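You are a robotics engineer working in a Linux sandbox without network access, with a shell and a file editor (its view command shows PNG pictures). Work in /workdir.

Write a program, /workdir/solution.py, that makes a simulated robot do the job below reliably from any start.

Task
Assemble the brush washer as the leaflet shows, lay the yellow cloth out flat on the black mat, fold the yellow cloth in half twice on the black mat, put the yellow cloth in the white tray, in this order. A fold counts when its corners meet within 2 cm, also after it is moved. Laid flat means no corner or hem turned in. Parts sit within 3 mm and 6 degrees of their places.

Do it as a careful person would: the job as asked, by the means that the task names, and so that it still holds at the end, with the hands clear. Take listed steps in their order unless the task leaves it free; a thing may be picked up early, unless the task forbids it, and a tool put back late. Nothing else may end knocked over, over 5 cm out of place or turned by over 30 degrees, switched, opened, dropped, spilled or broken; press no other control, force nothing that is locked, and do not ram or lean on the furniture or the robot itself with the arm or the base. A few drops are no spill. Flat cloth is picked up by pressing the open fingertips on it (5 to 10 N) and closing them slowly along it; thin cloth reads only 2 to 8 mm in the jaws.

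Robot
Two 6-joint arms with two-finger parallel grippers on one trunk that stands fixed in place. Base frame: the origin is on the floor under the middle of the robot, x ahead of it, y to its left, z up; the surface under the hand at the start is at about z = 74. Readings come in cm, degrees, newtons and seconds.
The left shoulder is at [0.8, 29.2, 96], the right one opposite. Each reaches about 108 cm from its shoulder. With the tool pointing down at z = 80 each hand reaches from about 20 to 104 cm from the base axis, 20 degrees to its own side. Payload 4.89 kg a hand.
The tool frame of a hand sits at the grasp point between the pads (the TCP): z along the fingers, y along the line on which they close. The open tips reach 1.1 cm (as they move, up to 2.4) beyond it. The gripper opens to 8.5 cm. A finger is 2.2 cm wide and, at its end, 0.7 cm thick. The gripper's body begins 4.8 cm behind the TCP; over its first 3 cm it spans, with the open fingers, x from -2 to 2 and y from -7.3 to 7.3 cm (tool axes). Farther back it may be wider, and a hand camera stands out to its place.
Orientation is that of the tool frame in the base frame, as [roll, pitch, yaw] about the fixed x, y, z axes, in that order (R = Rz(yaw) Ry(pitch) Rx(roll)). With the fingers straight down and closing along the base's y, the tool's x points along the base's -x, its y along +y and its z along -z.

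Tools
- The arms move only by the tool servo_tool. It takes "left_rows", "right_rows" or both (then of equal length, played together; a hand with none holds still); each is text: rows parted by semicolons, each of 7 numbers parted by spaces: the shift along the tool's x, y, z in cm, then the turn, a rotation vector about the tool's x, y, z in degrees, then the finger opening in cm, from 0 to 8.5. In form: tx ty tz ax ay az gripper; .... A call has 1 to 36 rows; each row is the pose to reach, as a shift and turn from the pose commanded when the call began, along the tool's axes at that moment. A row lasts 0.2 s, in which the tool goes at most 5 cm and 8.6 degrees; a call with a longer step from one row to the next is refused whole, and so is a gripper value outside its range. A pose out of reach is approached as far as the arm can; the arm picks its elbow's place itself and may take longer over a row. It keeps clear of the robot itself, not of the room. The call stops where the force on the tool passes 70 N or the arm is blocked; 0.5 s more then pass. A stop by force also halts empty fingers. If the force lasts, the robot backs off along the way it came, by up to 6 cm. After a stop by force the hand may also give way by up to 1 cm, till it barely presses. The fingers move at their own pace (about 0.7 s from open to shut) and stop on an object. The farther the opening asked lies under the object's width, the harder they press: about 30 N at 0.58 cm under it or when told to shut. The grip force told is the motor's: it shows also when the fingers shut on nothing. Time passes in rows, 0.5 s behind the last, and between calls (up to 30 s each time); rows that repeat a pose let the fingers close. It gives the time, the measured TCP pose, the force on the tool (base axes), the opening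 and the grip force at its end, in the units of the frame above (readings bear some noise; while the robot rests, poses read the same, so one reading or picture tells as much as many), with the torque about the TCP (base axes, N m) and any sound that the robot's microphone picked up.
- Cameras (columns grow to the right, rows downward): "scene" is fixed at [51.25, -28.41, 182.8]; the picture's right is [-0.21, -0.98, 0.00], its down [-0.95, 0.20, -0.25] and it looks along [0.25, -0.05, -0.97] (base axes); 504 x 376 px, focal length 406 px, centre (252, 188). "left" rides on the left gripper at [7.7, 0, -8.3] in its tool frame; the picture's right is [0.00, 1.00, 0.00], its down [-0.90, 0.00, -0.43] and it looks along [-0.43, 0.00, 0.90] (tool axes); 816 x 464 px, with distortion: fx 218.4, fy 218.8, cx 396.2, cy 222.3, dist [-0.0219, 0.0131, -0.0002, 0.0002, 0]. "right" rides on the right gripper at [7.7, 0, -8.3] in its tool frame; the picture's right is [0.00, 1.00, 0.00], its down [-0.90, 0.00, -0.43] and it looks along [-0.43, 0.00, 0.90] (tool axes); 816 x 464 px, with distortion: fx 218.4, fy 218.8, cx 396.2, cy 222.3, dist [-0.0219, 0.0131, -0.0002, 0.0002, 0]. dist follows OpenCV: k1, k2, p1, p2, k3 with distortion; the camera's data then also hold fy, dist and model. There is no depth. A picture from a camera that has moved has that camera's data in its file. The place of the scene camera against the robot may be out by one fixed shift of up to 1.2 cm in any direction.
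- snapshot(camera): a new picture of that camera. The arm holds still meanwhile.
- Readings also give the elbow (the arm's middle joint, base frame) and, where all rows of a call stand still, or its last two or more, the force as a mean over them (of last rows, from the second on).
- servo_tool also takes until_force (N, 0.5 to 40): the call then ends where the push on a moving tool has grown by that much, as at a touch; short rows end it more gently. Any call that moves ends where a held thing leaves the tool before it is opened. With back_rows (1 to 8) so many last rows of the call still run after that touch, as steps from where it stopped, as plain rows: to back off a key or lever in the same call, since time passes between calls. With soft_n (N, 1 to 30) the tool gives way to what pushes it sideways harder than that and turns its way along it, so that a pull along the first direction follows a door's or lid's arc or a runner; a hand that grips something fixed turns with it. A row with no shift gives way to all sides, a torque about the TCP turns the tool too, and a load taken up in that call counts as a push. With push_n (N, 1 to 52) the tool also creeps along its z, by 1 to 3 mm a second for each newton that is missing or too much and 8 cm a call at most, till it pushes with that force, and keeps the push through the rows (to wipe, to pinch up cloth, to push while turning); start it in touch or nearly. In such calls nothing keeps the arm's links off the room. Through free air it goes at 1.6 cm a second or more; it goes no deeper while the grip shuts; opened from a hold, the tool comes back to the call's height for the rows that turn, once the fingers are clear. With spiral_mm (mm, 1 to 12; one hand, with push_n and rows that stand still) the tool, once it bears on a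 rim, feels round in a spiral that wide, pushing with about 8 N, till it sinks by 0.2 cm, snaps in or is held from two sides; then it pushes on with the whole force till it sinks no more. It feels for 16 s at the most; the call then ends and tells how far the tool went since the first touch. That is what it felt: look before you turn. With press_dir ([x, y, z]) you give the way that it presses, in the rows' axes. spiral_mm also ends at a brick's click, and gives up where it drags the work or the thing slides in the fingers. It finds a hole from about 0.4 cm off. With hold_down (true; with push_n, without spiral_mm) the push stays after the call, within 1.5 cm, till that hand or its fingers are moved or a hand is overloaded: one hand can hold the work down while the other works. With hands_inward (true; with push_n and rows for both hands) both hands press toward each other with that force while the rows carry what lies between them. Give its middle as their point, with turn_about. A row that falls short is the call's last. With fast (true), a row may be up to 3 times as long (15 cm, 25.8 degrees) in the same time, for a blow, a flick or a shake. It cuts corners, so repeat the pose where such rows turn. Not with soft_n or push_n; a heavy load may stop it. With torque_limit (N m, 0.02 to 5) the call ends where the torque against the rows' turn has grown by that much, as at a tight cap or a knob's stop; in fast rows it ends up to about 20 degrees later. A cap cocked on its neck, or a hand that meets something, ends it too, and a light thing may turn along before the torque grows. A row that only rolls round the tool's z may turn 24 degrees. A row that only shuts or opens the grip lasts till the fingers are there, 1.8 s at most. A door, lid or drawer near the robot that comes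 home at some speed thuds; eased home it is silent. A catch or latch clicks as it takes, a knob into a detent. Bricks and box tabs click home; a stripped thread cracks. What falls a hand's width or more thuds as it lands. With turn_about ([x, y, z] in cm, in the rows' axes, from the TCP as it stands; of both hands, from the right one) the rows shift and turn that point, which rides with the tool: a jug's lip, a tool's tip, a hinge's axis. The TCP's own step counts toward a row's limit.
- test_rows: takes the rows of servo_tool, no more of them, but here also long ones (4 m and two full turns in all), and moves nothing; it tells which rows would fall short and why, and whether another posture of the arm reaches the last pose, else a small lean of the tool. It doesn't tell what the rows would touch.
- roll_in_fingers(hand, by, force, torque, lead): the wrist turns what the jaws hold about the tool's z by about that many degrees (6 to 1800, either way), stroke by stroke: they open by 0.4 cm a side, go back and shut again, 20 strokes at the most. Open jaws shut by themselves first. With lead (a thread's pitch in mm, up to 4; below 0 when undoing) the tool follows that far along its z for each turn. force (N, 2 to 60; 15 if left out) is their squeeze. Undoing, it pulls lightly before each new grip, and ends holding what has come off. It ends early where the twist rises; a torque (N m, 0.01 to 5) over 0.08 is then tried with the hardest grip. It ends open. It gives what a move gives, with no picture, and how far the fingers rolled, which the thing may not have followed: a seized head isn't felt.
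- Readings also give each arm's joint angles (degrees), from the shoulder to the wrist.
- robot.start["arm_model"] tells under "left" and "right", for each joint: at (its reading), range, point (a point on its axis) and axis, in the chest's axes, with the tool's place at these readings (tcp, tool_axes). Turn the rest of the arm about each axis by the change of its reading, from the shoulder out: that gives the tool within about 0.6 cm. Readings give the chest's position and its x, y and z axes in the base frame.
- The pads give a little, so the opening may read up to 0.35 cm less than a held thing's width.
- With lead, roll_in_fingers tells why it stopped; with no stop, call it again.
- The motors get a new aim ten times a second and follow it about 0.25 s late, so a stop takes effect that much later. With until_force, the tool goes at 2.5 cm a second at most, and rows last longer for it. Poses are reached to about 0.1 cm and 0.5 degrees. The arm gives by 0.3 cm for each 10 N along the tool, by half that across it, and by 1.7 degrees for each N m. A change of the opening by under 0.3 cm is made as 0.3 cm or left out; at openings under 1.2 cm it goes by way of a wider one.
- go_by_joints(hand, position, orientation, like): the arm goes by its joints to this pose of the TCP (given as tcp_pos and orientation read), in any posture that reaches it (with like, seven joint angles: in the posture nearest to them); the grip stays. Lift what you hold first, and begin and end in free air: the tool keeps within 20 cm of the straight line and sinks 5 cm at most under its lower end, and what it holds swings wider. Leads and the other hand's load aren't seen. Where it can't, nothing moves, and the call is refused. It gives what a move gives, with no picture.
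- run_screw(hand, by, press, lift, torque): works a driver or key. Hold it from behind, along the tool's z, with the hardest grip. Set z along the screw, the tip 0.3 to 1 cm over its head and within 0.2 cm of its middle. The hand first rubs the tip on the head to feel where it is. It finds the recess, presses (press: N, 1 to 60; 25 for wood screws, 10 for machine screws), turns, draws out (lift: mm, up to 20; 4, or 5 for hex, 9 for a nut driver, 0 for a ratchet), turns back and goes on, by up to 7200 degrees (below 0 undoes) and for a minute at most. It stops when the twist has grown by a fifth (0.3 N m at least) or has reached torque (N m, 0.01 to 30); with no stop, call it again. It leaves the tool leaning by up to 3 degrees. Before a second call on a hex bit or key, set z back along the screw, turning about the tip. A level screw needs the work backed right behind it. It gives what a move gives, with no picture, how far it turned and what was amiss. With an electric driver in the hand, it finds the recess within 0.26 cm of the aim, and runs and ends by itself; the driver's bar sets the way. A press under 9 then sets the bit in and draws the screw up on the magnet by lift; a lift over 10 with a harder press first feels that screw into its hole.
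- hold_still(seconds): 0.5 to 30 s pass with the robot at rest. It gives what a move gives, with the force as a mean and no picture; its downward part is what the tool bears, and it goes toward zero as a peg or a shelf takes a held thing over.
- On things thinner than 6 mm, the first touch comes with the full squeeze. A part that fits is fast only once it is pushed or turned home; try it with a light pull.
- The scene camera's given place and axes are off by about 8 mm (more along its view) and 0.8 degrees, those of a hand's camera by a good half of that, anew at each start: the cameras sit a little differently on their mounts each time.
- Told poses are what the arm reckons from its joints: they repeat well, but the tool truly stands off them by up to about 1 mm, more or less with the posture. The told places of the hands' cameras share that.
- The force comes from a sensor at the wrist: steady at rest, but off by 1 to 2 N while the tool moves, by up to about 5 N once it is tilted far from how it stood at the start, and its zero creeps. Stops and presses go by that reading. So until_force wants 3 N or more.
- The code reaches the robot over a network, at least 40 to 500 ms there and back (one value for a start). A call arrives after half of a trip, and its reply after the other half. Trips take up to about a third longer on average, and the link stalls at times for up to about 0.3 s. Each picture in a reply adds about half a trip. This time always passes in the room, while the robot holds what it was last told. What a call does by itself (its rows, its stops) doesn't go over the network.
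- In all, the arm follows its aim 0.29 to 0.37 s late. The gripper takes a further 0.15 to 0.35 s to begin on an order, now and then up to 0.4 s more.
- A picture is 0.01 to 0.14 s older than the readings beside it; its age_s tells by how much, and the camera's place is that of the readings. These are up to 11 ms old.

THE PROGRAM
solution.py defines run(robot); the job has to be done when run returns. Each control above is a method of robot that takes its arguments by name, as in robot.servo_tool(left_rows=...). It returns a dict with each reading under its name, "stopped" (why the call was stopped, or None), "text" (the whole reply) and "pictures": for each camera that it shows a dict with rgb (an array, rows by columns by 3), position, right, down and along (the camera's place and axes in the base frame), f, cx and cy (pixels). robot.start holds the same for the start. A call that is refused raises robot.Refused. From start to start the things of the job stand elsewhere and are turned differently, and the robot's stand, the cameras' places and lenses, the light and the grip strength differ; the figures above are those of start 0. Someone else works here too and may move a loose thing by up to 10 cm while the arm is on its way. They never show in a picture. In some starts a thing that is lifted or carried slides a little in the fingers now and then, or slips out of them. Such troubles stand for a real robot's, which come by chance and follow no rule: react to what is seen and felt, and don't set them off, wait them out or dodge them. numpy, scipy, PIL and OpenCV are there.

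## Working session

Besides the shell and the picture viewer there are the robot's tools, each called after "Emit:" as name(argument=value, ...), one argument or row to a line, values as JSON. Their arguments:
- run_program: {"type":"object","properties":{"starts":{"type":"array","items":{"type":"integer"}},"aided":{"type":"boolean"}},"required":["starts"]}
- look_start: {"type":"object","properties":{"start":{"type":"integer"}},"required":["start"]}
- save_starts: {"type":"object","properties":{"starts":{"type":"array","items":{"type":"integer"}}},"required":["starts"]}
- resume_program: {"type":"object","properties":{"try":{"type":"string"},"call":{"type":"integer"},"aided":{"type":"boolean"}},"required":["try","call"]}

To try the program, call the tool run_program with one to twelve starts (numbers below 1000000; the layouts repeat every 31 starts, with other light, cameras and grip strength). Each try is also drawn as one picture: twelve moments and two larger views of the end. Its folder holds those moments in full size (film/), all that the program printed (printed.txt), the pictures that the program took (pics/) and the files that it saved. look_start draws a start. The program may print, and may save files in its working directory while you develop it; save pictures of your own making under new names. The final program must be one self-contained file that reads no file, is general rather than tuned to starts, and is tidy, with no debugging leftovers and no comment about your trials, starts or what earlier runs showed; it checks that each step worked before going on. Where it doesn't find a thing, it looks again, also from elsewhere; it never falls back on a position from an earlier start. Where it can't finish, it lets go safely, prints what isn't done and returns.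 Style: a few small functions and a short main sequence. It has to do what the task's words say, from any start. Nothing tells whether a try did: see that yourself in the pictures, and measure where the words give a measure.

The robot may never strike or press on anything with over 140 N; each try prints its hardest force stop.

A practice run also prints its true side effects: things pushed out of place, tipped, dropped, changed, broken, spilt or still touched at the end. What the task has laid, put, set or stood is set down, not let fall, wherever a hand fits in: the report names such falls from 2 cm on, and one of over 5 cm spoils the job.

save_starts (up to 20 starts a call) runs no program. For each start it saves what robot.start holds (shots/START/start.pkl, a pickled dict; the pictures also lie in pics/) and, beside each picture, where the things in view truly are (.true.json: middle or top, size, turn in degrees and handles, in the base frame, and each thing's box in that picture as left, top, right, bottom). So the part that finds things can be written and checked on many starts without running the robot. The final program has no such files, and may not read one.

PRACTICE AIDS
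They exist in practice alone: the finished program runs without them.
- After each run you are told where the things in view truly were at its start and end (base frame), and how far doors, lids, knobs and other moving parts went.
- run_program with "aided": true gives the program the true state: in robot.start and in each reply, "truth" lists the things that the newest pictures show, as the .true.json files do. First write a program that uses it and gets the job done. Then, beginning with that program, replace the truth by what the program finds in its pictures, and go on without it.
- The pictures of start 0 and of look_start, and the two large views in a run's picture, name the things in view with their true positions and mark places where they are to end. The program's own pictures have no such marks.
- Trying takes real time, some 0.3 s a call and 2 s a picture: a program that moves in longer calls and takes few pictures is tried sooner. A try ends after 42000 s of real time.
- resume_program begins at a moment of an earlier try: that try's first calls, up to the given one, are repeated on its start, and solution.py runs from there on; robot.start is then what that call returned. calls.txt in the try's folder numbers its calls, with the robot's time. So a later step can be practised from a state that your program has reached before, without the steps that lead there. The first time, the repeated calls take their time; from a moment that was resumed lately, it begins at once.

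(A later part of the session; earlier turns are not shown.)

```bash
cd /workdir && cat src/20_parts_vision.py src/30_assembly.py
```

```text
# ---------------------------------------------------------------- finding the washer's parts

def lightness(rgb):
    return np.log(rgb.mean(-1) + 10)


def tealness(rgb):
    return np.clip((rgb[..., 1] - rgb[..., 0]) / (rgb[..., 1] + 20), 0, 0.3)


def orangeness(rgb):
    return np.clip((rgb[..., 0] - 1.5 * rgb[..., 1]) / (rgb[..., 0] + 20), 0, 0.2)


class Part:
    """A rigid part made of boxes (x0, x1, y0, y1, z0, z1) about the middle of its foot.

    `pattern` holds the patches (x0, x1, y0, y1, value) that `shade` shows on the plane at height `face`.
    """

    def __init__(self, name, boxes, shade, face, pattern, symmetry):
        self.name, self.shade, self.face, self.pattern, self.symmetry = name, shade, face, pattern, symmetry
        self.boxes = np.array(boxes, float).reshape(-1, 3, 2)
        self.size = np.ptp(self.boxes, axis=(0, 2))
        points, along = [], []
        for box, k, sides in itertools.product(self.boxes, range(3), itertools.product((0, 1), repeat=2)):
            a, b = np.eye(3)[[(k + 1) % 3, (k + 2) % 3]]
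            start = a * box[(k + 1) % 3, sides[0]] + b * box[(k + 2) % 3, sides[1]]
            p = start + np.arange(box[k, 0] + 0.2, box[k, 1] - 0.1, 0.3)[:, None] * np.eye(3)[k]
            filled = sum(self.distance(p + 0.01 * (i * a + j * b)) <= 0 for i in (-1, 1) for j in (-1, 1))
            points += list(p[filled % 2 == 1])
            along += [np.eye(3)[k]] * int((filled % 2).sum())
        self.edges, self.along = np.array(points), np.array(along)

    def distance(self, points):
        out = np.maximum(self.boxes[..., 0] - points[:, None], points[:, None] - self.boxes[..., 1])
        return np.linalg.norm(np.maximum(out, 0), axis=2).min(1)

    def hides(self, points, eye):
        """Which points the part hides from the eye; both in the part's own frame."""
        t = (self.boxes[None] - points[:, None, :, None]) / (eye - points + 1e-9)[:, None, :, None]
        enter, leave = np.maximum(t.min(3).max(2), 0.004), t.max(3).min(2)
        return (leave > enter + 0.001).any(1)


BASE = Part('base', [(-5.5, 5.5, -3.4, 3.4, 0, 1), (-5.5, 5.5, -3.4, -2.73, 1, 2.2), (-5.5, 5.5, 2.73, 3.4, 1, 2.2),
                     (-5.5, -4.73, -2.73, 2.73, 1, 2.2), (0.73, 2.6, -2.73, 2.73, 1, 2.2),
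                     (4.06, 5.5, -2.73, 2.73, 1, 2.2)], lightness, 2.2,
            [(-5.8, 5.8, -3.7, 3.7, 0.5), (-5.5, 5.5, -3.4, 3.4, 0), (-4.7, 0.7, -2.7, 2.7, -0.7),
             (-4, 0, -2, 2, -0.3), (2.6, 4.1, -2.7, 2.7, -0.8)], 360)
TANK = Part('tank', [(-2.7, 2.7, -2.7, 2.7, 0, 0.3), (-2.7, 2.7, -2.7, -2.4, 0.3, 4.4), (-2.7, 2.7, 2.4, 2.7, 0.3, 4.4),
                     (-2.7, -2.4, -2.4, 2.4, 0.3, 4.4), (2.4, 2.7, -2.4, 2.4, 0.3, 4.4)], tealness, 4.4,
            [(-3.5, 3.5, -3.5, 3.5, 0), (-2.7, 2.7, -2.7, 2.7, 1)], 90)
PLATE = Part('plate', [(-2.3, 2.3, -2.3, 2.3, 0, 0.45), (-0.3, 0.3, -0.8, 0.8, 0.45, 5.8), (-1.95, -0.8, -2, 2, 0.45, 0.5),
                       (0.8, 1.95, -2, 2, 0.45, 0.5)], lightness, 0.5,
             [(-3, 3, -3, 3, -0.2), (-2.3, 2.3, -2.3, 2.3, 0), (-2, 2, -2.1, 2.1, -1), (-0.8, 0.8, -2.1, 2.1, 0),
              (-0.8, 0.8, -0.9, 0.9, -0.7)], 180)
REST = Part('rest', [(-0.7, 0.7, -2.7, 2.7, 0, 3.3)] + [(-0.7, 0.7, y - 0.35, y + 0.35, 3.3, 4.1)
                                                        for y in (-2.35, -0.78, 0.78, 2.35)], orangeness, 3.6,
            [(-1.8, 1.8, -3.6, 3.6, 0), (-0.7, 0.7, -2.7, 2.7, 1)], 180)
PARTS = (BASE, TANK, PLATE, REST)
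TRAY = Part('tray', [(-11, 11, y - 0.2, y + 0.2, 0, 2) for y in (-10.8, 10.8)]
            + [(x - 0.2, x + 0.2, -10.6, 10.6, 0, 2) for x in (-10.8, 10.8)], lightness, 2.0,
            [(-11, 11, -11, 11, 1), (-10.55, 10.55, -10.55, 10.55, -0.6), (-9.9, 9.9, -9.9, 9.9, np.nan)], 90)


def match_pattern(part, views, low, high, foot=TABLE_Z):
    """The best places of the part's pattern between two corners, each as (match, position, heading)."""
    plan = Plan(np.array(low[:2]) - 5, np.array(high[:2]) + 5, foot + part.face, 0.15)
    maps = [(part.shade(rgb), seen) for rgb, seen in map(plan.draw, views)]
    count = sum(seen.astype(np.float32) for _, seen in maps)
    if part.shade is lightness:
        blur = lambda m: cv2.GaussianBlur(m.astype(np.float32), (0, 0), 25)
        maps = [(m - blur(m * seen) / (blur(seen) + 1e-3), seen) for m, seen in maps]
    image = (sum(m * seen for m, seen in maps) / np.maximum(count, 1)).astype(np.float32)
    allowed = (count > 0) & (plan.points[..., :2] >= low[:2]).all(2) & (plan.points[..., :2] <= high[:2]).all(2)
    n = int(np.hypot(*part.pattern[0][1:4:2]) / plan.cell)
    x, y = np.mgrid[-n:n + 1, -n:n + 1] * plan.cell
    turns, matches = range(0, part.symmetry, 5), []
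    for turn in turns:
        (c, s, _), pattern = unit(turn), np.full(x.shape, np.nan, np.float32)
        u, v = c * x + s * y, c * y - s * x
        for x0, x1, y0, y1, value in part.pattern:
            pattern[(u > x0) & (u < x1) & (v > y0) & (v < y1)] = value
        window = np.isfinite(pattern) / np.isfinite(pattern).sum()
        pattern = np.nan_to_num((pattern - np.nanmean(pattern)) / np.nanstd(pattern))
        spread = cv2.filter2D(image ** 2, -1, window) - cv2.filter2D(image, -1, window) ** 2
        matches.append(cv2.filter2D(image, -1, pattern * window) / np.sqrt(np.maximum(spread, 0) + 0.02 ** 2))
    best, which = np.max(matches, 0) * allowed, np.argmax(matches, 0)
    tops = np.argwhere((best == cv2.dilate(best, np.ones((11, 11)))) & (best > 0.3))
    return sorted(((best[i, j], at_height(plan.points[i, j], foot), turns[which[i, j]]) for i, j in tops),
                  key=lambda top: -top[0])[:12]


def fit_edges(part, views, position, rotation, span, others=()):
    """Shift and turn the part till its edges lie on edges in the views: (support, position, rotation)."""
    grid = np.array(list(itertools.product(np.linspace(-1, 1, 13), repeat=3)))
    for width in (span, span / 4):
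        total, support = np.zeros(len(grid)), []
        for view in views:
            points = rotation.apply(part.edges) + position
            shown = view.clear(view.pixels(points), 4)
            for thing, p, r in [(part, position, rotation), *others]:
                shown &= ~thing.hides(r.inv().apply(points - p), r.inv().apply(view.eye - p))
            if shown.sum() < 8:
                continue
            points = points[shown]
            uv, normals = view.normals(points, rotation.apply(part.along[shown]))
            moves = [unit(0), unit(90), np.cross(UP, points - position) / 3]
            slope = np.array([((view.pixels(points + width * m) - uv) * normals).sum(1) for m in moves])
            offsets, rgb = view.profiles(uv, normals, 20)
            rgb = cv2.GaussianBlur(np.log(rgb + 15), (1, 3), 0)
            step = np.linalg.norm(rgb[:, 3:] - rgb[:, :-3], axis=2)
            strength = np.sqrt(step / (step + 0.5)).astype(np.float32)
            columns = (2 * (grid @ slope - offsets[0]) - 1.5).astype(np.float32)
            rows = np.broadcast_to(np.arange(len(uv), dtype=np.float32), columns.shape).copy()
            total += cv2.remap(strength, columns, rows, cv2.INTER_CUBIC, borderMode=cv2.BORDER_REPLICATE).sum(1)
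            middle = strength.shape[1] // 2
            support += list(strength[:, middle - 1:middle + 1].mean(1) > np.median(strength, axis=1) * 1.3)
        if not support:
            return 0, position, rotation
        change = grid[total.argmax()] * width
        position, rotation = position + at_height(change, 0), spin(np.degrees(change[2] / 3)) * rotation
    return np.mean(support), position, rotation


def find_part(part, views, low, high, others=()):
    """The standing part's likeliest pose between two corners: (confidence, position, rotation)."""
    found = [(0, None, None)]
    for match, position, turn in match_pattern(part, views, low, high):
        if all(thing.distance(r.inv().apply([position - p]))[0] > part.size[:2].min() / 2 for thing, p, r in others):
            support, position, rotation = fit_edges(part, views, position, spin(turn), 0.6, others)
            found.append((support * 0.7 + match * 0.3, position, rotation))
            if found[-1][0] > 0.8:
                break
    return max(found, key=lambda f: f[0])


# ---------------------------------------------------------------- assembling the washer

SEATS = {TANK: ((-2.0, 0, 1.0), 1.2), PLATE: ((-2.0, 0, 1.3), 4.1), REST: ((3.33, 0, 1.0), 1.2)}
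GRIPS = {BASE: [((0, 0, -0.2), 0, 6.8), ((3.1, 0, 1.1), 90, 4.8)],
         TANK: [((0, 0, 1.7), 0, 5.4), ((0, 0, 1.7), 90, 5.4)],
         PLATE: [((0, 0, 3.6), 0, 1.6), ((0, 0, 3.6), 90, 0.6)],
         REST: [((0, 0, 1.9), 90, 1.4), ((0, 0, 1.6), 0, 5.4)]}
SURE = 0.56
HOVER = 2.0


def hand_balls(pose):
    """Centres and radii of balls that fill the fingers (the first twelve), the gripper's body and the camera."""
    half, sides = pose.opening / 2, (-1, 1)
    end = FINGER - 0.018 * pose.opening ** 2
    balls = [(0.75 * x, y * (half + 0.35), end - z, 0.35) for x in sides for y in sides for z in (0.35, 1.7, 3.2)]
    balls += [(0, y * (half + 1.2), end - 5, 1.3) for y in sides] + [(0, y * (half / 2 + 3.2), -6.8, 2) for y in sides]
    balls = np.array(balls + [(0, 0, -6.8, 2), (0, 0, -12, 4.2), (7.7, 0, -9.3, 2.8)])
    return pose.tcp + pose.rotation.apply(balls[:, :3]), balls[:, 3]


def gap(points, radii, things):
    return min([(part.distance(r.inv().apply(points - p)) - radii).min() for part, p, r in things], default=9)


def outline(part, position, rotation):
    return position + rotation.apply(part.edges)


def carrying(thing, pose, goal):
    """The pose in which a hand that has the thing at `pose` has it at the goal."""
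    turn = goal[2] * thing[2].inv()
    return Pose.of(goal[1] + turn.apply(pose.tcp - thing[1]), turn * pose.rotation, pose.opening)


def carried(thing, pose, then):
    """Where a thing held at `pose` is once the hand is at `then`."""
    turn = then.rotation * pose.rotation.inv()
    return thing[0], then.tcp + turn.apply(thing[1] - pose.tcp), turn * thing[2]


class Washer:
    """The washer's parts, each as (part, position, rotation), and the steps that put them together."""

    def __init__(self, rig, mat, views):
        self.rig, self.mat, self.things, self.seated, self.base_ready = rig, mat, {}, [], False
        self.last_seen = dict.fromkeys(PARTS, mat[:2] + (0, 26))
        self.low, self.high = mat[:2] + (-26, 10), mat[:2] + (21.5, 54)
        for part in (TANK, REST, BASE, PLATE):
            self.sight(part, views, self.low, self.high)

    def besides(self, part):
        return [thing for thing in self.things.values() if thing[0] is not part]

    def sight(self, part, views, low, high):
        confidence, position, rotation = find_part(part, views, low, high, self.besides(part))
        if confidence > SURE:
            self.things[part] = (part, position, rotation)
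        return confidence > SURE

    def refit(self, thing, views, span=0.3):
        """How well the views bear out the thing's pose, and the thing in the pose that they show."""
        support, position, rotation = fit_edges(thing[0], views, *thing[1:], span, self.besides(thing[0]))
        return support, (thing[0], position, rotation)

    def views_of(self, place):
        hand = LEFT if place[1] > self.mat[1] + 33 else RIGHT
        place = np.minimum(at_height(place, FREE_Z), (self.mat[0] + 10, 99, 199))
        return [self.rig.look_from(hand, place, heading) for heading in ((70, 200) if hand == LEFT else (150, 280))]

    def search(self, part, near):
        """Look for a loose part, first near a place and then all over the table."""
        for place in [near[:2]] + [self.mat[:2] + offset for offset in ((-10, 32), (8, 32), (-10, 18), (8, 18), (0, 44))]:
            if self.sight(part, self.views_of(place), np.maximum(place - 15, self.low), np.minimum(place + 15, self.high)):
                return
        raise Failed(f'the {part.name} was not found')

    def seats(self, part):
        _, position, rotation = self.things[BASE]
        return [(part, position + rotation.apply(SEATS[part][0]), rotation * spin(turn))
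                for turn in range(0, 360, part.symmetry)]

    def free_spots(self, part):
        """The best free places on the table, in easy reach and out of the way of the work on the mat."""
        def cost(spot):
            room = min([gap(outline(*spot), 0, self.besides(part))]
                       + [gap(outline(*thing), 0, [spot]) for thing in self.besides(part)])
            x, y = spot[1][:2] - self.mat[:2]
            return abs(x + 9) / 12 + max(36 - y, 0) / 2 - min(room, 3.5) + 9 * (room < 1.5)

        spots = sorted(((part, at_height(self.mat[:2] + (x, y), TABLE_Z), spin(turn)) for x in range(-14, 8, 3)
                        for y in (29, 33, 37, 41) for turn in range(0, 360, 45)), key=cost)
        return [spot for spot in spots[:12] if cost(spot) < cost(spots[0]) + 0.7]

    def trouble(self, hand, pose, part, place):
        """How awkward a pose is for a hand that has the part at a place."""
        if not (reaches(hand, pose) and reaches(hand, pose.moved(8 * UP))):
            return np.inf
        points, radii = hand_balls(pose)
        room = min(gap(points, radii, self.besides(part)), (points[12:, 2] - radii[12:]).min() - TABLE_Z - 1)
        behind = (points[:, 0] + radii).max() - max(self.high[0] - 3, place[0] + 3)
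        return np.linalg.norm(pose.lean) / 10 + 10 * max(0.7 - room, 0) ** 2 + 30 * (room < 0) + max(behind, 0)

    def plan(self, part, goals):
        """The handiest way to take the part to one of the goals: (hand, grasp, width, goal)."""
        thing, best = self.things[part], (25, None)
        for rank, (point, turn, width) in enumerate(GRIPS[part]):
            for hand, side, lean in itertools.product(HANDS, (0, 180), range(-40, 41, 4)):
                heading = heading_of(thing[2].apply(unit(turn + side)))
                grasp = Pose(thing[1] + thing[2].apply(point) + unit(heading) * np.radians(lean), heading,
                             lean * unit(heading), min(width + 2, 8.5))
                cost = 2 * rank + self.trouble(hand, grasp, part, thing[1]) + arm_at(hand, grasp)[0] / 100
                for goal in goals if cost < best[0] else ():
                    release = carrying(thing, grasp, goal).but(opening=width + 0.8)
                    total = cost + self.trouble(hand, release, part, goal[1]) + (goal[2] * thing[2].inv()).magnitude() / 5
                    if total < best[0]:
                        best = (total, (hand, grasp, width, goal))
        if best[1] is None:
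            raise Failed(f'no hand can get at the {part.name}')
        return best[1]

    def pick(self, part, hand, grasp, width):
        """Look once more from just above, then grip the part; returns it as it is held."""
        rig, before = self.rig, self.things[part]
        rig.travel({hand: grasp.but(tip=at_height(grasp.tip, TABLE_Z + 7.5)), other(hand): PARKED[other(hand)]})
        support, (_, position, _) = self.refit(before, [rig.look(hand)])
        if support < SURE:
            raise Failed(f'the {part.name} has moved')
        shift = (position - before[1]) / 2
        if rig.go({hand: grasp.moved(shift)}, until_force=8):
            raise Failed(f'the fingers met something at the {part.name}')
        rig.play({hand: [rig.pose(hand).but(opening=max(width + extra, 0)) for extra in (0.7, 0.3, -0.1, -0.7, -0.7)]})
        if not -0.35 < rig.width(hand) - width < 0.2:
            raise Failed(f'the {part.name} was not gripped')
        return part, before[1] + shift, before[2]

    def carry(self, hand, thing, goal, height):
        """Carry the thing, as low as the other parts allow, to that height over its goal; returns it there."""
        start = suited(hand, self.rig.pose(hand))
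        end = suited(hand, carrying(thing, start, goal).moved(height * UP))
        obstacles = self.besides(thing[0])
        for z in np.arange(end.tip[2], end.tip[2] + 9):
            way = [pose.but(tip=at_height(pose.tip, z)) for pose in (start, end)]
            poses = [way[0].toward(way[1], share) for share in np.linspace(0.1, 0.9, 17)]
            swept = np.vstack([outline(*carried(thing, start, pose)) for pose in poses])
            if min(gap(*hand_balls(pose), obstacles) for pose in poses) > 0.75 and gap(swept, 0, obstacles) > HOVER - 0.3:
                break
        self.rig.go(*({hand: pose} for pose in way + [end]), step=2)
        return carried(thing, start, self.rig.pose(hand))

    def touch_down(self, hand, pose, drop):
        """Go to the pose and down from there till something bears; returns the height of that touch."""
        self.rig.go({hand: pose}, step=1.5)
        self.rig.go({hand: pose.moved(-drop * UP)}, step=0.3, until_force=4)
        return self.bearing_height(hand)

    def bearing_height(self, hand):
        return self.rig.pose(hand).tip[2] + 0.006 * self.rig.readings[hand + '_ft_force'][2]

    def insert(self, hand, thing, goal):
        """Feel the rim first, since the part may have slid in the fingers; then sink it by the hole's depth."""
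        rig, depth = self.rig, SEATS[thing[0]][1]
        above = carrying(thing, rig.pose(hand), goal).moved((depth + HOVER) * UP)
        rim = self.touch_down(hand, above.moved(self.things[BASE][2].apply([0.6, 0.5, 0])), HOVER + 0.9)
        if rim < above.tip[2] - HOVER - 0.5:
            raise Failed('the base is not where it was')
        rig.go({hand: rig.pose(hand).moved(0.7 * UP)})
        level = self.touch_down(hand, above.but(tip=at_height(above.tip, rim + 0.6)), depth + 1.2)
        press = dict(press_dir=above.rotation.inv().apply(-UP).round(3).tolist(), push_n=15)
        if rim - level < depth - 0.3:
            rig.play({hand: [rig.pose(hand)] * 3}, spiral_mm=4, **press)
        rig.play({hand: [rig.pose(hand)] * 4}, **press)
        if abs(rim - self.bearing_height(hand) - depth) > 0.4:
            raise Failed(f'the {thing[0].name} did not go home')

    def set_down(self, hand, thing, goal):
        thing = self.carry(hand, thing, goal, HOVER)
        self.touch_down(hand, self.rig.pose(hand), HOVER + 1.5)

    def let_go(self, hand, opening):
        self.rig.set_opening(hand, min(opening, 8.5))
        pose = self.rig.pose(hand)
        self.rig.go({hand: pose.but(tip=at_height(pose.tip, FREE_Z))}, step=2)

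    def move(self, part, goals):
        """Take the part to one of the goals; a part that will not go in is put back on the table."""
        rig, (hand, grasp, width, goal) = self.rig, self.plan(part, goals)
        held = None
        try:
            held, grasp = self.pick(part, hand, grasp, width), rig.pose(hand)
            if part is BASE:
                self.set_down(hand, held, goal)
            else:
                self.insert(hand, self.carry(hand, held, goal, SEATS[part][1] + HOVER), goal)
                self.seated.append(part)
            self.things[part] = goal
        except Failed:
            if held and rig.width(hand) > width - 0.35:
                rig.go({hand: rig.pose(hand).moved(HOVER * UP)})
                self.set_down(hand, carried(held, grasp, rig.pose(hand)), held)
            del self.things[part]
            self.last_seen[part] = rig.pose(hand).tip
            raise
        finally:
            self.let_go(hand, width + 0.8 if held else grasp.opening)

    def inspect(self):
        """Look at the base, wherever it is now, and note which parts are in their seats."""
        place = self.things[BASE][1]
        views = self.views_of(place)
        for part in self.seated:
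            self.things[part] = self.seats(part)[0]
        support, self.things[BASE] = self.refit(self.things[BASE], views, 0.6)
        if support < SURE:
            self.relocate(place, views)
        self.things[BASE] = self.refit(self.things[BASE], views, 0.2)[1]
        for part in list(self.seated):
            support, self.things[part] = self.refit(self.seats(part)[0], views, 0.15)
            if support < SURE - 0.1:
                self.seated.remove(part)
                self.last_seen[part] = self.things.pop(part)[1]

    def relocate(self, place, views):
        """Find a base that has been moved, by itself or else by the tank that sits in it."""
        for part in [BASE] + self.seated:
            del self.things[part]
        for _, position, turn in match_pattern(TANK, views, place - 13, place + 13, TABLE_Z + 1)[:TANK in self.seated]:
            _, position, rotation = fit_edges(TANK, views, position, spin(turn), 0.6)
            self.things[TANK] = (TANK, position, rotation)
            bases = [(BASE, position - r.apply(SEATS[TANK][0]), r) for r in (rotation * spin(90 * k) for k in range(4))]
            self.things[BASE] = max((self.refit(base, views) for base in bases), key=lambda fit: fit[0])[1]
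        if BASE not in self.things and not self.sight(BASE, views, place - 13, place + 13):
            self.search(BASE, place)

    def next_step(self):
        """Do the next step of the leaflet; returns whether none is left."""
        for part in (TANK, REST, BASE, PLATE):
            if part not in self.things:
                self.search(part, self.last_seen[part])
        x, y = self.things[BASE][1][:2] - self.mat[:2]
        if not self.base_ready and not (y > 36 and x < 6):
            self.move(BASE, self.free_spots(BASE))
        self.base_ready = True
        self.inspect()
        for part in SEATS:
            if part not in self.seated:
                if part in self.things:
                    self.move(part, self.seats(part))
                return False
        return True

    def assemble(self):
        for _ in range(14):
            try:
                if self.next_step():
                    return
            except Failed as problem:
                print('Trying again:', problem)
        raise Failed('the brush washer is not fully assembled')
```

```bash
cd /workdir && cat dev/spy.py dev/trC.py dev/trA.py dev/expE.py dev/mock3.py dev/lg.sh; cat dev/ids.py.txt | cut -c1-300
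```

```text
# ======== development harness ========
import builtins, pickle, time, traceback
np.set_printoptions(precision=2, suppress=True, linewidth=220)
_f = open('log.txt', 'w')
def print(*a): builtins.print(*a, file=_f, flush=True)
NAMES = {'base': 'brush washer base', 'tank': 'rinsing tank', 'plate': 'scrubbing plate', 'rest': 'notched brush rest', 'tray': 'white tray', 'cloth': 'yellow cloth'}
class Spy:
    def __init__(s, robot):
        s.robot, s.start, s.Refused, s.k, s.n, s.truth, s.tag, s.t, s.rig = robot, robot.start, robot.Refused, 0, 0, {}, 'start', 0, None; s.take(robot.start); s.n = 0
    def take(s, r):
        s.n += 1; s.t = r.get('time_s', s.t)
        for t in r.get('truth', []):
            if 'centre' in t: s.truth[t['name']] = t
        return r
    def servo_tool(s, **kw):
        r = s.take(s.robot.servo_tool(**kw))
        if 'spiral_mm' in kw: print('   spiral:', r['text'][:0], [l for l in r['text'].split('\n') if 'spiral' in l or 'felt' in l][:2], r['stopped'])
        elif r['stopped'] and 'as was asked' not in r['stopped']: print('   STOP #%d' % s.n, r['stopped'][:110])
        return r
    def snapshot(s, camera):
        r = s.take(s.robot.snapshot(camera=camera)); pic = r['pictures'][camera]; name = '%03d_%s_%s' % (s.k, s.tag, camera[0]); s.k += 1
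        cv2.imwrite(name + '.jpg', pic['rgb'][:, :, ::-1], [cv2.IMWRITE_JPEG_QUALITY, 97]); d = {k: v for k, v in pic.items() if k != 'rgb'}
        d.update(truth=dict(s.truth), cloth=s.truth.get('yellow cloth'), mount=s.rig.mounts[camera].copy(), call=s.n, tip=s.rig.pose(camera).tip, readings={k: v for k, v in s.rig.readings.items() if k.startswith(('left', 'right'))})
        pickle.dump(d, open(name + '.pkl', 'wb')); return r
def err(thing):
    t = SPY.truth.get(NAMES[thing[0].name])
    if not t: return thing[0].name + ' ?'
    c = thing[1] + thing[2].apply([0, 0, thing[0].size[2]/2])
    return '%s%s %.1f t%s' % (thing[0].name, c - t['centre'], wrap(heading_of(thing[2].apply(unit(0))) - t['yaw'], thing[0].symmetry), t['tilt'])
def trace(owner, name, after=None, tag=None):
    f = getattr(owner, name) if owner else globals()[name]
    def g(*a, **k):
        old = SPY.tag; SPY.tag = tag or (name.replace('_', '') if tag is None else old)
        try: r = f(*a, **k)
        except Failed as e: print('#%d t%.0f %s FAILED %s' % (SPY.n, SPY.t, name, str(e)[:120])); raise
        finally: SPY.tag = old
        if after:
            try: print('#%d t%.0f %s' % (SPY.n, SPY.t, name), after(r, *a))
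            except Exception: print('trace error', name, traceback.format_exc()[-200:])
        return r
    setattr(owner, name, g) if owner else globals().__setitem__(name, g)
_init = Rig.__init__
def _rig(s, robot): _init(s, robot); SPY.rig = s
Rig.__init__ = _rig
def fit_report():
    T = SPY.truth; b = T.get(NAMES['base']); out = []
    for part in (TANK, PLATE, REST):
        t = T.get(NAMES[part.name])
        if b and t: out.append('%s%s %.0f t%s' % (part.name, spin(-b['yaw']).apply(np.subtract(t['centre'], b['centre'])) + [0, 0, 1.1 - part.size[2]/2] - SEATS[part][0], wrap(t['yaw'] - b['yaw'], part.symmetry), t['tilt']))
    return ' '.join(out)
def CC(): return np.array(SPY.truth['yellow cloth']['own_corners'])
def near_c(rig, h, r=6.5):
    p = rig.pose(h); t = p.rotation.inv().apply(CC() - p.tip); return ' '.join('c%d%s' % (i, (t[i]*[1, 1, -1]).round(1)) for i in np.argsort(np.linalg.norm(t, axis=1)) if np.linalg.norm(t[i]) < r)
def snap(rig, hands, tag):
    old, SPY.tag = SPY.tag, tag
    for h in hands: rig.look(h)
    SPY.tag = old
LOADS = {}
_load_on = load_on
def load_on(rig, grip, unloaded):
    r = _load_on(rig, grip, unloaded); LOADS.setdefault(grip.hand, []).append('%.2f:%.1f' % (grip.rise, r)); grip.z = rig.pose(grip.hand).tip[2] - MAT_Z + shortfall(grip.opening); grip.f = (rig.wrench(grip.hand) - unloaded)[0, 2]
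    return r
def _pinched(r, rig, grips):
    snap(rig, grips, 'up'); s = ' | '.join('%s w%.2f %s (%s z%.2f f%.0f l%.0f)' % (h[0], rig.width(h), near_c(rig, h, 6.5 if g.corner else 10), ' '.join(LOADS[h]), g.z, g.f, np.linalg.norm(g.lean)) for h, g in grips.items()); LOADS.clear(); return s
trace(None, 'pinch_once', _pinched, 'pinch')
trace(Cloth, 'fetch', lambda *a: '')
def cstate():
    t = SPY.truth['yellow cloth']; C = CC(); D = np.linalg.norm(C[:, None] - C, axis=2); s = 'z %s' % (C[:, 2]-74.2).round(1)
    if D.max() < 15: s += ' SPREAD %.1f xy %.1f %s' % (D.max(), np.linalg.norm((C[:, None] - C)[..., :2], axis=2).max(), (C - C.mean(0))[:, :2].round(1).tolist())
    elif t['lies_open'] < 0.62 and np.sort(D, 1)[:, 1].max() < 7: s += ' PAIRS ' + ' '.join('%d-%d%s %.1f' % (i, j, (C[i] - C[j]).round(1), D[i, j]) for i in np.argsort(-C[:, 1]) for j in range(4) if i != j and D[i, j] < 7 and (C[i, 2], i) > (C[j, 2], j))
    return s
def _look(r, c, *a):
    t = SPY.truth['yellow cloth']; C = CC(); s = 'open %.2f area %.2f' % (t['lies_open'], r.area/CLOTH**2)
    if r.area > 0.85*CLOTH**2:
        i = np.linalg.norm(C[None]-r.corners[:, None], axis=2).argmin(1)
        return s + ' sides %s miss %s true %s z %s %s' % (r.sides.round(1), r.missing.round(1), np.array([(r.corners[k]-C[i[k]])@unit(r.outward[k]) for k in range(4)]).round(1), (C[i, 2]-74.2).round(1), i)
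    st = cstate(); return s + (' sides %s ' % r.sides.round(1) if 'P' in st else ' ') + st
trace(Cloth, 'look', _look)
trace(Cloth, 'find_tray', lambda r, c: err((TRAY, r[0], spin(r[1]))))
trace(None, 'iron', None, 'iron')
_let_go = let_go
def let_go(rig, outward, widest, *a, **k):
    empty = all(rig.width(h) < 0.09 for h in outward)
    if not empty and widest < 8: snap(rig, outward, 'laid')
    C0 = CC(); t0 = {h: rig.pose(h).tip for h in outward}; _let_go(rig, outward, widest, *a, **k)
    if empty: return
    snap(rig, outward, 'rel' if widest < 8 else 'ironed'); C = CC()
    f = lambda C, h, a: ' '.join('%.1f,%.1f,%.1f' % ((C[i]-t0[h])@unit(a), (C[i]-t0[h])@unit(a+90), C[i][2]-MAT_Z) for i in np.argsort(np.linalg.norm(C0-t0[h], axis=1)) if np.linalg.norm(C0[i]-t0[h]) < 8)
    print('   rel' if widest < 8 else '   iron', cstate() if np.ptp(C, axis=0).max() < 12 else ' | '.join(f(C0, h, a) + ' => ' + f(C, h, a) for h, a in outward.items()))
_fold = Cloth.fold
def fold(c, *a):
    if c.span() < 18: snap(c.rig, [LEFT], 'ridge'); print('#%d ridge w%.2f slack %.1f' % (SPY.n, c.rig.width(LEFT), CLOTH - np.ptp(CC()[:, 1])))
    return _fold(c, *a)
Cloth.fold = fold
trace(Cloth, 'second_fold', None, 'f2')
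trace(Washer, '__init__', lambda r, w, *a: [p.name for p in PARTS if p not in w.things])
trace(Washer, 'plan', lambda r, w, part, *a: (part.name, r[0][0], round(r[1].heading), round(np.linalg.norm(r[1].lean)), r[2]))
trace(Washer, 'pick', lambda r, w, part, hand, *a: (err(r), w.rig.width(hand)))
trace(Washer, 'search', lambda r, w, part, n: err(w.things[part]))
trace(Washer, 'relocate', lambda r, w, *a: err(w.things[BASE]))
TD = []
trace(Washer, 'touch_down', None); _td = Washer.touch_down
def _t(w, *a): TD.append(round(float(_td(w, *a)), 2)); return TD[-1]
Washer.touch_down = _t
trace(Washer, 'insert', lambda r, w, hand, thing, goal: 'rim-%.2f end-%.2f' % (TD[-2]-TD[-1], TD[-2]-w.bearing_height(hand)))
SUP = []; _rf = Washer.refit
def _r(w, *a): r = _rf(w, *a); SUP.append('%s%.2f' % (r[1][0].name[0], r[0])); return r
Washer.refit = _r
def _sup(): s = ' '.join(SUP); SUP.clear(); return s
trace(Washer, 'inspect', lambda r, w: err(w.things[BASE]) + ' ' + _sup())
IDS = {(55.55, -46.67): 0, (54.51, -36.67): 1, (50.33, -39.41): 2, (47.46, -45.64): 3, (56.71, -42.7): 4, (50.77, -34.02): 5, (55.85, -49.9): 6, (51.98, -31.47): 7, (46.14, -41.3): 8, (45.78, -39.68): 9, (56.0, -43.11): 10, (51.79, -47.34): 11, (51.53, -35.71): 12, (60.54, -41.65): 13, (45.21, -40.57): 14, (54.87, -40.4): 15, (54.32, -34.05): 16, (54.67, -48.61): 17, (60.04, -39.74): 18, (59.01, -53.14): 19, (49.53, -37.92): 20, (67.39, -44.08): 21, (46.09, -39.29): 22, (62.82, -40.17): 23, (65.5, -46.33): 24, (48.57, -41.22): 25, (63.52, -48.58): 26, (49.42, -46.97): 27, (55.46, -54.61): 28, (46.75, -38.52): 29, (54.51, -39.17): 30}
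def sid(robot): return min(IDS.items(), key=lambda k: np.hypot(*(np.array(k[0])-robot.start['right_tcp_pos'][:2])))[1]
STARTS = [2, 3, 4, 6, 10, 13, 14, 20, 21, 24, 25, 30]
def profile(cloth, shape):
    SPY.tag = 'side'; c = shape.corners[[0, 3]].mean(0); rig = cloth.rig
    rig.travel({RIGHT: Pose(at_height(c + (0, -3, 0), MAT_Z + 3.5), 90, (0, -20, 0), 8.5)}); rig.look(RIGHT)
def run(robot):
    global SPY, LAY; SPY = Spy(robot); rig = Rig(SPY); k = STARTS.index(sid(robot))
    home = k % 3 > 0; LAY = (HOMEWARD, 45) if home else (OVER_EDGE, 0); edge = k % 4 == 3; inner = (3.3, 4.6)[k // 4 % 2 if edge else k // 2 % 2]; print('home', home, 'edge', edge, inner)
    try:
        mat, views = survey(rig); cloth = Cloth(rig, mat)
        try: shape = cloth.flatten()
        except Failed as e: print('GAVE UP', e); shape = cloth.look()
        if shape.area > 0.9*CLOTH**2:
            shape = cloth.first_fold(shape); shape = cloth.second_fold(shape); profile(cloth, shape)
            shape = cloth.by_edge(shape, inner) if edge else cloth.by_corner(shape, 1 if home else 2, inner)
    except Failed as e: print('GAVE UP', e)
    except Exception: print('CRASH', traceback.format_exc()[-400:])
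exec(open('/workdir/dev/mock2.py').read().split("if __name__")[0])
import cv2
sil0=S.silhouette
def real(f,centre):
    d=pickle.load(open(f,'rb')); d['rgb']=cv2.imread(f[:-3]+'jpg')[:,:,::-1]; return sil0(S.View(d,d['mount']),centre,28)
for k in sys.argv[1:]:
    m=setup(k); mat=np.array(m.T['black mat']['top']); st={'n':0}
    if hasattr(S,'Washer'): S.Washer.assemble=lambda w:0
    def rect(x0,x1,y0,y1):
        c=np.array([[x0,y0,0],[x1,y0,0],[x1,y1,0],[x0,y1,0]],float)+mat; return np.vstack([np.linspace(c[i],c[(i+1)%4],300) for i in range(4)])
    F=sorted(glob.glob('/workdir/runs/011_start%s/*look_r.pkl'%k))
    sq=rect(-18.5,10.8,-10.3,19); cut=sq[(sq-mat)@S.unit(45)<19.6]
    seq=[real(f,mat+(-3,2,0)) for f in F[:2]]+[rect(-18,8,-7,18),cut,sq,rect(-17.5,-3,-11.8,17.5),rect(-18,-3.5,2,16.5),rect(-7,7,-43,-29)]
    def sil(view,centre,reach,z=0):
        if reach==28: st['n']+=1; st['P']=seq[min(st['n']-1,len(seq)-1)]
        if reach==9: return rect(-14,1,-9,14)
        return st['P']
    S.silhouette=sil; m.held=0.4; S.print('== start',k); S.run(m); S.print('time',round(m.t))
#!/bin/bash
# lg.sh run starts...
r=$1; shift
for s in "$@"; do echo "== $s"; cat runs/${r}_start$s/log.txt; done | sed -E "s/array//g; s/np.float64//g; s/'//g; s/  +/ /g; s/\[ /[/g; s/ \]/]/g; s/([^0-9])0\./\1./g; s/ t0\b//g"
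IDS = {(55.55, -46.67): 0, (54.51, -36.67): 1, (50.33, -39.41): 2, (47.46, -45.64): 3, (56.71, -42.7): 4, (50.77, -34.02): 5, (55.85, -49.9): 6, (51.98, -31.47): 7, (46.14, -41.3): 8, (45.78, -39.68): 9, (56.0, -43.11): 10, (51.79, -47.34): 11, (51.53, -35.71): 12, (60.54, -41.65): 13, (45.21, -40.5
def sid(robot): return min(IDS.items(), key=lambda k: np.hypot(*(np.array(k[0])-robot.start['right_tcp_pos'][:2])))[1]
STARTS = [2, 3, 4, 6, 10, 13, 14, 20, 21, 24, 25, 30]
```

```bash
cd /workdir && cat dev/mock2.py; for r in 016 017; do grep -h "SPREAD" runs/${r}_start*/log.txt | grep " look " | sed -E 's/\[\[.*//' | cut -c1-170; done; for s in 2 3 4 6 10 13 14 20 21 24 25 30; do tail -1 runs/017_start$s/calls.txt | cut -c1-60; done
```

```text
# kinematic stand-in with the parts' truth as vision: catches typos, reach and roll limits
import sys,os,pickle,json,glob,numpy as np
from scipy.spatial.transform import Rotation as Rot
sys.path.insert(0,'/workdir'); os.makedirs('/tmp/mock',exist_ok=True); os.chdir('/tmp/mock')
import solution as S
class Refused(Exception): pass
class M:
    Refused=Refused
    def __init__(s,k):
        st=s.start=pickle.load(open('/workdir/shots/%s/start.pkl'%k,'rb')); s.T={}
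        for f in glob.glob('/workdir/shots/%s/pics/*.true.json'%k):
            for t in json.load(open(f))['things']: s.T.setdefault(t['name'],t)
        s.T['white tray']['centre']=s.T['white tray'].get('top') or s.T['white tray']['centre']
        s.p={h:np.array(st[h+'_tcp_pos']) for h in('left','right')}; s.R={h:Rot.from_euler('xyz',st[h+'_orientation'],degrees=True) for h in s.p}; s.w={h:8.5 for h in s.p}; s.t=0; s.roll={}; s.held=0.3
    def rep(s):
        r=dict(time_s=s.t,stopped=None,text='',truth=list(s.T.values()))
        for h in s.p: r.update({h+'_tcp_pos':s.p[h].tolist(),h+'_orientation':s.R[h].as_euler('xyz',degrees=True).tolist(),h+'_grip_width':max(s.w[h],s.held),h+'_ft_force':[0,0,0],h+'_moment':[0,0,0]})
        return r
    def servo_tool(s,**kw):
        for h in s.p:
            if h+'_rows' not in kw: continue
            A=np.array([[float(x) for x in r.split()] for r in kw[h+'_rows'].split(';')]); assert len(A)<=36
            p0,R0=s.p[h],s.R[h]; bad=set()
            for a in A:
                p=p0+R0.apply(a[:3]); R=R0*Rot.from_rotvec(a[3:6],degrees=True); k=3 if kw.get('fast') else 1
                assert np.linalg.norm(p-s.p[h])<=5.001*k and (s.R[h].inv()*R).magnitude()<=np.radians(8.6*k) and 0<=a[6]<=8.5,(h,a)
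                e,ro,_=S.arm_at(h,S.Pose.of(p,R,0))
                if e>81.3: bad.add('stretch%.1f@%s'%(e,p.round()))
                if abs(ro)>173 or abs(ro-s.roll.get(h,ro))>90: bad.add('roll')
                s.p[h],s.R[h],s.w[h],s.roll[h]=p,R,a[6],ro
            if bad: S.print('!!',h,bad,s.p[h].round(1),'t',round(s.t))
        s.t+=0.2*len(A)+0.8; return s.rep()
    def snapshot(s,camera): return dict(pictures={camera:s.start['pictures'][camera]})
def setup(k):
    m=M(k); S.Spy.snapshot=lambda s,camera: m.snapshot(camera)
    S.find_mat=lambda v: np.array([*m.T['black mat']['top'][:2],0]); S.calibrate=lambda v,mo,mat: mat
    def fp(part,views,low,high,others=()):
        t=m.T[S.NAMES[part.name]]; return 0.9,S.at_height(t['centre'],74),S.spin(t['yaw'])
    S.find_part=fp; S.fit_edges=lambda part,views,p,r,*a,**k:(0.9,p,r); return m
if __name__=='__main__':
    pick=S.Washer.pick
    for k in sys.argv[1:]:
        m=setup(k)
        def pk(w,part,hand,grasp,width): m.held=width; return pick(w,part,hand,grasp,width)
        S.Washer.pick=pk; S.Washer.insert=lambda *a:0; S.print('== start',k); S.run(m); S.print('time',round(m.t))
#117 t245 look open 0.26 area 0.26 sides [15.1 14.7 14.7 15.3] z [0.3 1.6 1.2 0.1] SPREAD 1.7 xy 1.4 
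#124 t265 look open 0.26 area 0.26 sides [15.2 14.8 14.3 15.5] z [0.4 1.3 0.9 0.1] SPREAD 1.5 xy 1.5 
#162 t336 look open 0.25 area 0.25 sides [15.9 14.2 13.9 14.7] z [0.3 2.2 1.9 1.3] SPREAD 2.7 xy 2.1 
#167 t353 look open 0.26 area 0.25 sides [15.7 14.2 14.  14.9] z [0.3 1.4 1.2 0.6] SPREAD 2.0 xy 1.9 
#136 t266 look open 0.31 area 0.30 sides [12.6 15.1 16.6 21.3] z [ 0.1  1.8 -0.1  0.5] SPREAD 10.0 xy 10.0 
#143 t285 look open 0.31 area 0.30 sides [12.  15.3 16.9 22. ] z [ 0.1  1.8 -0.1  0.5] SPREAD 10.0 xy 10.0 
#180 t357 look open 0.29 area 0.29 sides [12.4 16.8 16.3 18.9] z [0.3 1.4 0.3 0.6] SPREAD 8.2 xy 8.1 
#185 t374 look open 0.29 area 0.29 sides [12.5 16.7 16.1 19.1] z [0.3 1.4 0.3 0.5] SPREAD 8.4 xy 8.4 
#153 t331 look open 0.26 area 0.26 sides [15.2 14.9 14.8 15.1] z [0.3 0.1 1.4 1.2] SPREAD 1.8 xy 1.3 
#128 t246 look open 0.27 area 0.26 sides [15.7 14.7 14.4 15.1] z [1.5 2.4 1.3 0.4] SPREAD 2.2 xy 2.1 
#135 t266 look open 0.27 area 0.26 sides [15.4 14.7 14.1 15.2] z [1.5 2.3 1.1 0.4] SPREAD 2.1 xy 2.1 
#160 t319 look open 0.30 area 0.29 sides [12.1 16.5 14.6 24.2] z [ 0.6  1.9  0.1 -0.1] SPREAD 10.8 xy 10.7 
#165 t335 look open 0.30 area 0.29 sides [12.  15.9 15.  24.6] z [ 0.7  1.8  0.  -0.1] SPREAD 10.8 xy 10.7 
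#132 t283 look open 0.26 area 0.26 sides [15.1 14.8 14.6 15.4] z [0.1 2.  1.3 0.1] SPREAD 2.6 xy 2.0 
#139 t304 look open 0.26 area 0.26 sides [15.3 14.8 14.1 15.6] z [0.1 1.6 0.9 0.1] SPREAD 2.3 xy 1.8 
#161 t358 look open 0.27 area 0.26 sides [15.7 14.8 14.  14.9] z [0.3 2.5 1.4 0.6] SPREAD 2.4 xy 2.0 
#166 t374 look open 0.27 area 0.26 sides [15.6 14.7 14.1 15. ] z [0.3 2.  1.1 0.3] SPREAD 2.5 xy 2.4 
#127 t231 look open 0.26 area 0.27 sides [15.2 15.1 14.9 15.2] z [0.1 1.9 0.8 0.1] SPREAD 1.9 xy 1.1 
#167 t298 look open 0.26 area 0.25 sides [15.4 14.7 14.  14.8] z [0.3 2.6 1.7 1.2] SPREAD 3.2 xy 2.3 
#172 t314 look open 0.27 area 0.25 sides [15.3 14.7 14.1 14.8] z [0.3 1.8 0.8 1. ] SPREAD 2.5 xy 2.3 
#182 t360 look open 0.26 area 0.27 sides [15.1 15.4 15.1 14.7] z [0.4 0.2 0.2 1.2] SPREAD 1.4 xy 1.2 
#189 t380 look open 0.26 area 0.26 sides [15.1 15.2 14.6 14.9] z [0.4 0.2 0.1 1.3] SPREAD 1.6 xy 1.2 
#214 t429 look open 0.29 area 0.29 sides [11.2 16.4 15.8 23.4] z [-0.1 -0.1  0.9  2.3] SPREAD 8.8 xy 8.7 
#219 t446 look open 0.29 area 0.29 sides [10.7 16.2 16.4 23.1] z [-0.1 -0.1  1.6  2.3] SPREAD 9.0 xy 8.8 
#123 t233 look open 0.27 area 0.26 sides [15.  14.9 14.7 15. ] z [0.3 1.9 0.7 0.2] SPREAD 2.0 xy 1.7 
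#130 t252 look open 0.27 area 0.26 sides [14.8 14.9 14.4 15. ] z [0.3 1.7 0.6 0.1] SPREAD 1.8 xy 1.7 
#155 t301 look open 0.27 area 0.26 sides [15.2 14.8 14.4 15.9] z [0.7 2.2 0.5 0.3] SPREAD 2.6 xy 2.0 
#160 t317 look open 0.27 area 0.26 sides [15.1 14.9 14.4 15.9] z [0.6 1.9 0.3 0.4] SPREAD 2.5 xy 1.9 
#126 t267 look open 0.27 area 0.26 sides [16.  15.  14.5 14.9] z [0.3 2.4 0.6 0.1] SPREAD 2.7 xy 2.3 
#133 t288 look open 0.27 area 0.26 sides [16.4 15.  14.  15.1] z [0.2 1.9 0.3 0.1] SPREAD 2.5 xy 2.4 
#158 t343 look open 0.29 area 0.29 sides [14.8 17.4 12.2 22.7] z [ 0.5  1.9 -0.1 -0.1] SPREAD 12.5 xy 12.5 
#163 t360 look open 0.29 area 0.29 sides [13.9 17.  12.9 23.1] z [ 0.9  1.8 -0.1 -0.1] SPREAD 13.5 xy 13.4 
#116 t259 look open 0.27 area 0.26 sides [15.8 15.  14.4 15. ] z [0.1 2.2 0.5 0.1] SPREAD 2.7 xy 2.1 
#143 t317 look open 0.25 area 0.25 sides [10.1 17.4 14.2 21.2] z [ 0.3  3.1 -0.1 -0.1] SPREAD 8.0 xy 8.0 
#148 t334 look open 0.25 area 0.25 sides [10.1 17.3 14.2 21.2] z [ 0.3  3.1 -0.1 -0.1] SPREAD 8.6 xy 8.6 
#130 t280 look open 0.30 area 0.30 sides [13.2 18.4 18.8 14.4] z [1.3 0.1 0.1 1. ] SPREAD 8.2 xy 8.2 
#155 t334 look open 0.30 area 0.29 sides [15.  14.6 17.4 17.1] z [1.3 0.3 0.5 1.2] SPREAD 7.7 xy 7.6 
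#150 t292 look open 0.28 area 0.28 sides [14.6 15.2 17.1 16.1] z [0.5 0.1 0.5 1.4] SPREAD 3.3 xy 3.1 
#174 t344 look open 0.27 area 0.26 sides [15.7 14.  14.7 16.2] z [0.9 0.3 0.7 1.6] SPREAD 2.9 xy 2.8 
#267 t518 look open 0.27 area 0.27 sides [15.6 15.1 14.2 16.2] z [0.7 0.4 0.1 0.8] SPREAD 3.5 xy 3.4 
#291 t572 look open 0.27 area 0.26 sides [16.  14.3 13.9 17. ] z [0.9 0.7 0.3 1. ] SPREAD 3.1 xy 3.0 
#272 t592 look open 0.27 area 0.27 sides [15.2 14.9 14.7 15.2] z [2.4 0.9 0.3 0.3] SPREAD 2.6 xy 1.7 
#296 t650 look open 0.26 area 0.25 sides [15.3 14.7 14.1 15.5] z [3.  1.5 0.9 0.6] SPREAD 2.7 xy 1.6 
#142 t283 look open 0.27 area 0.26 sides [14.4 15.  15.3 15.3] z [0.9 0.1 0.2 1.4] SPREAD 1.8 xy 1.3 
#166 t336 look open 0.26 area 0.25 sides [13.8 14.1 15.  15.5] z [1.3 0.3 0.5 1.6] SPREAD 2.4 xy 2.0 
#160 t352 look open 0.29 area 0.28 sides [14.5 14.7 17.3 15.8] z [0.3 0.1 0.4 1.4] SPREAD 4.2 xy 4.0 
#184 t409 look open 0.29 area 0.28 sides [16.6 15.8 14.2 16.5] z [0.3 0.3 0.5 1.4] SPREAD 5.3 xy 5.2 
#250 t467 look open 0.27 area 0.27 sides [15.7 15.3 14.7 15. ] z [0.3 0.2 0.1 0.7] SPREAD 0.9 xy 0.9 
#274 t518 look open 0.26 area 0.25 sides [14.9 14.6 14.1 15. ] z [0.7 0.5 0.3 1.1] SPREAD 0.9 xy 0.7 
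#324 t617 look open 0.27 area 0.27 sides [14.8 15.3 15.1 16.3] z [1.8 0.1 0.1 0.8] SPREAD 2.6 xy 2.5 
#348 t668 look open 0.26 area 0.25 sides [15.5 14.5 14.7 14.9] z [2.  0.3 0.3 1. ] SPREAD 2.5 xy 2.4 
#156 t305 look open 0.31 area 0.32 sides [14.6 16.4 20.7 15.2] z [0.1 0.1 0.1 0.7] SPREAD 10.0 xy 10.0 
#180 t353 look open 0.31 area 0.31 sides [19.9 16.7 14.3 14.6] z [0.5 0.3 0.3 0.9] SPREAD 9.2 xy 9.2 
#213 t400 look open 0.26 area 0.27 sides [14.6 15.3 15.3 15.3] z [1.5 1.6 2.3 0.9] SPREAD 2.0 xy 1.9 
#237 t451 look open 0.27 area 0.26 sides [14.1 14.1 16.1 15.5] z [0.9 1.1 1.8 1.1] SPREAD 1.9 xy 1.8 
#256 t548 look open 0.28 area 0.28 sides [14.6 15.1 16.6 16.5] z [0.1 0.3 1.9 0.5] SPREAD 3.6 xy 3.1 
#280 t604 look open 0.28 area 0.26 sides [15.8 14.5 14.8 15. ] z [0.5 0.8 2.2 0.7] SPREAD 3.4 xy 2.9 
296 650.1 s snapshot
180 353.4 s snapshot
280 604.4 s snapshot
251 503.8 s snapshot
155 334.7 s snapshot
174 344.5 s snapshot
291 571.7 s snapshot
166 336.6 s snapshot
184 409.3 s snapshot
274 517.9 s snapshot
348 667.8 s snapshot
237 451.2 s snapshot
```

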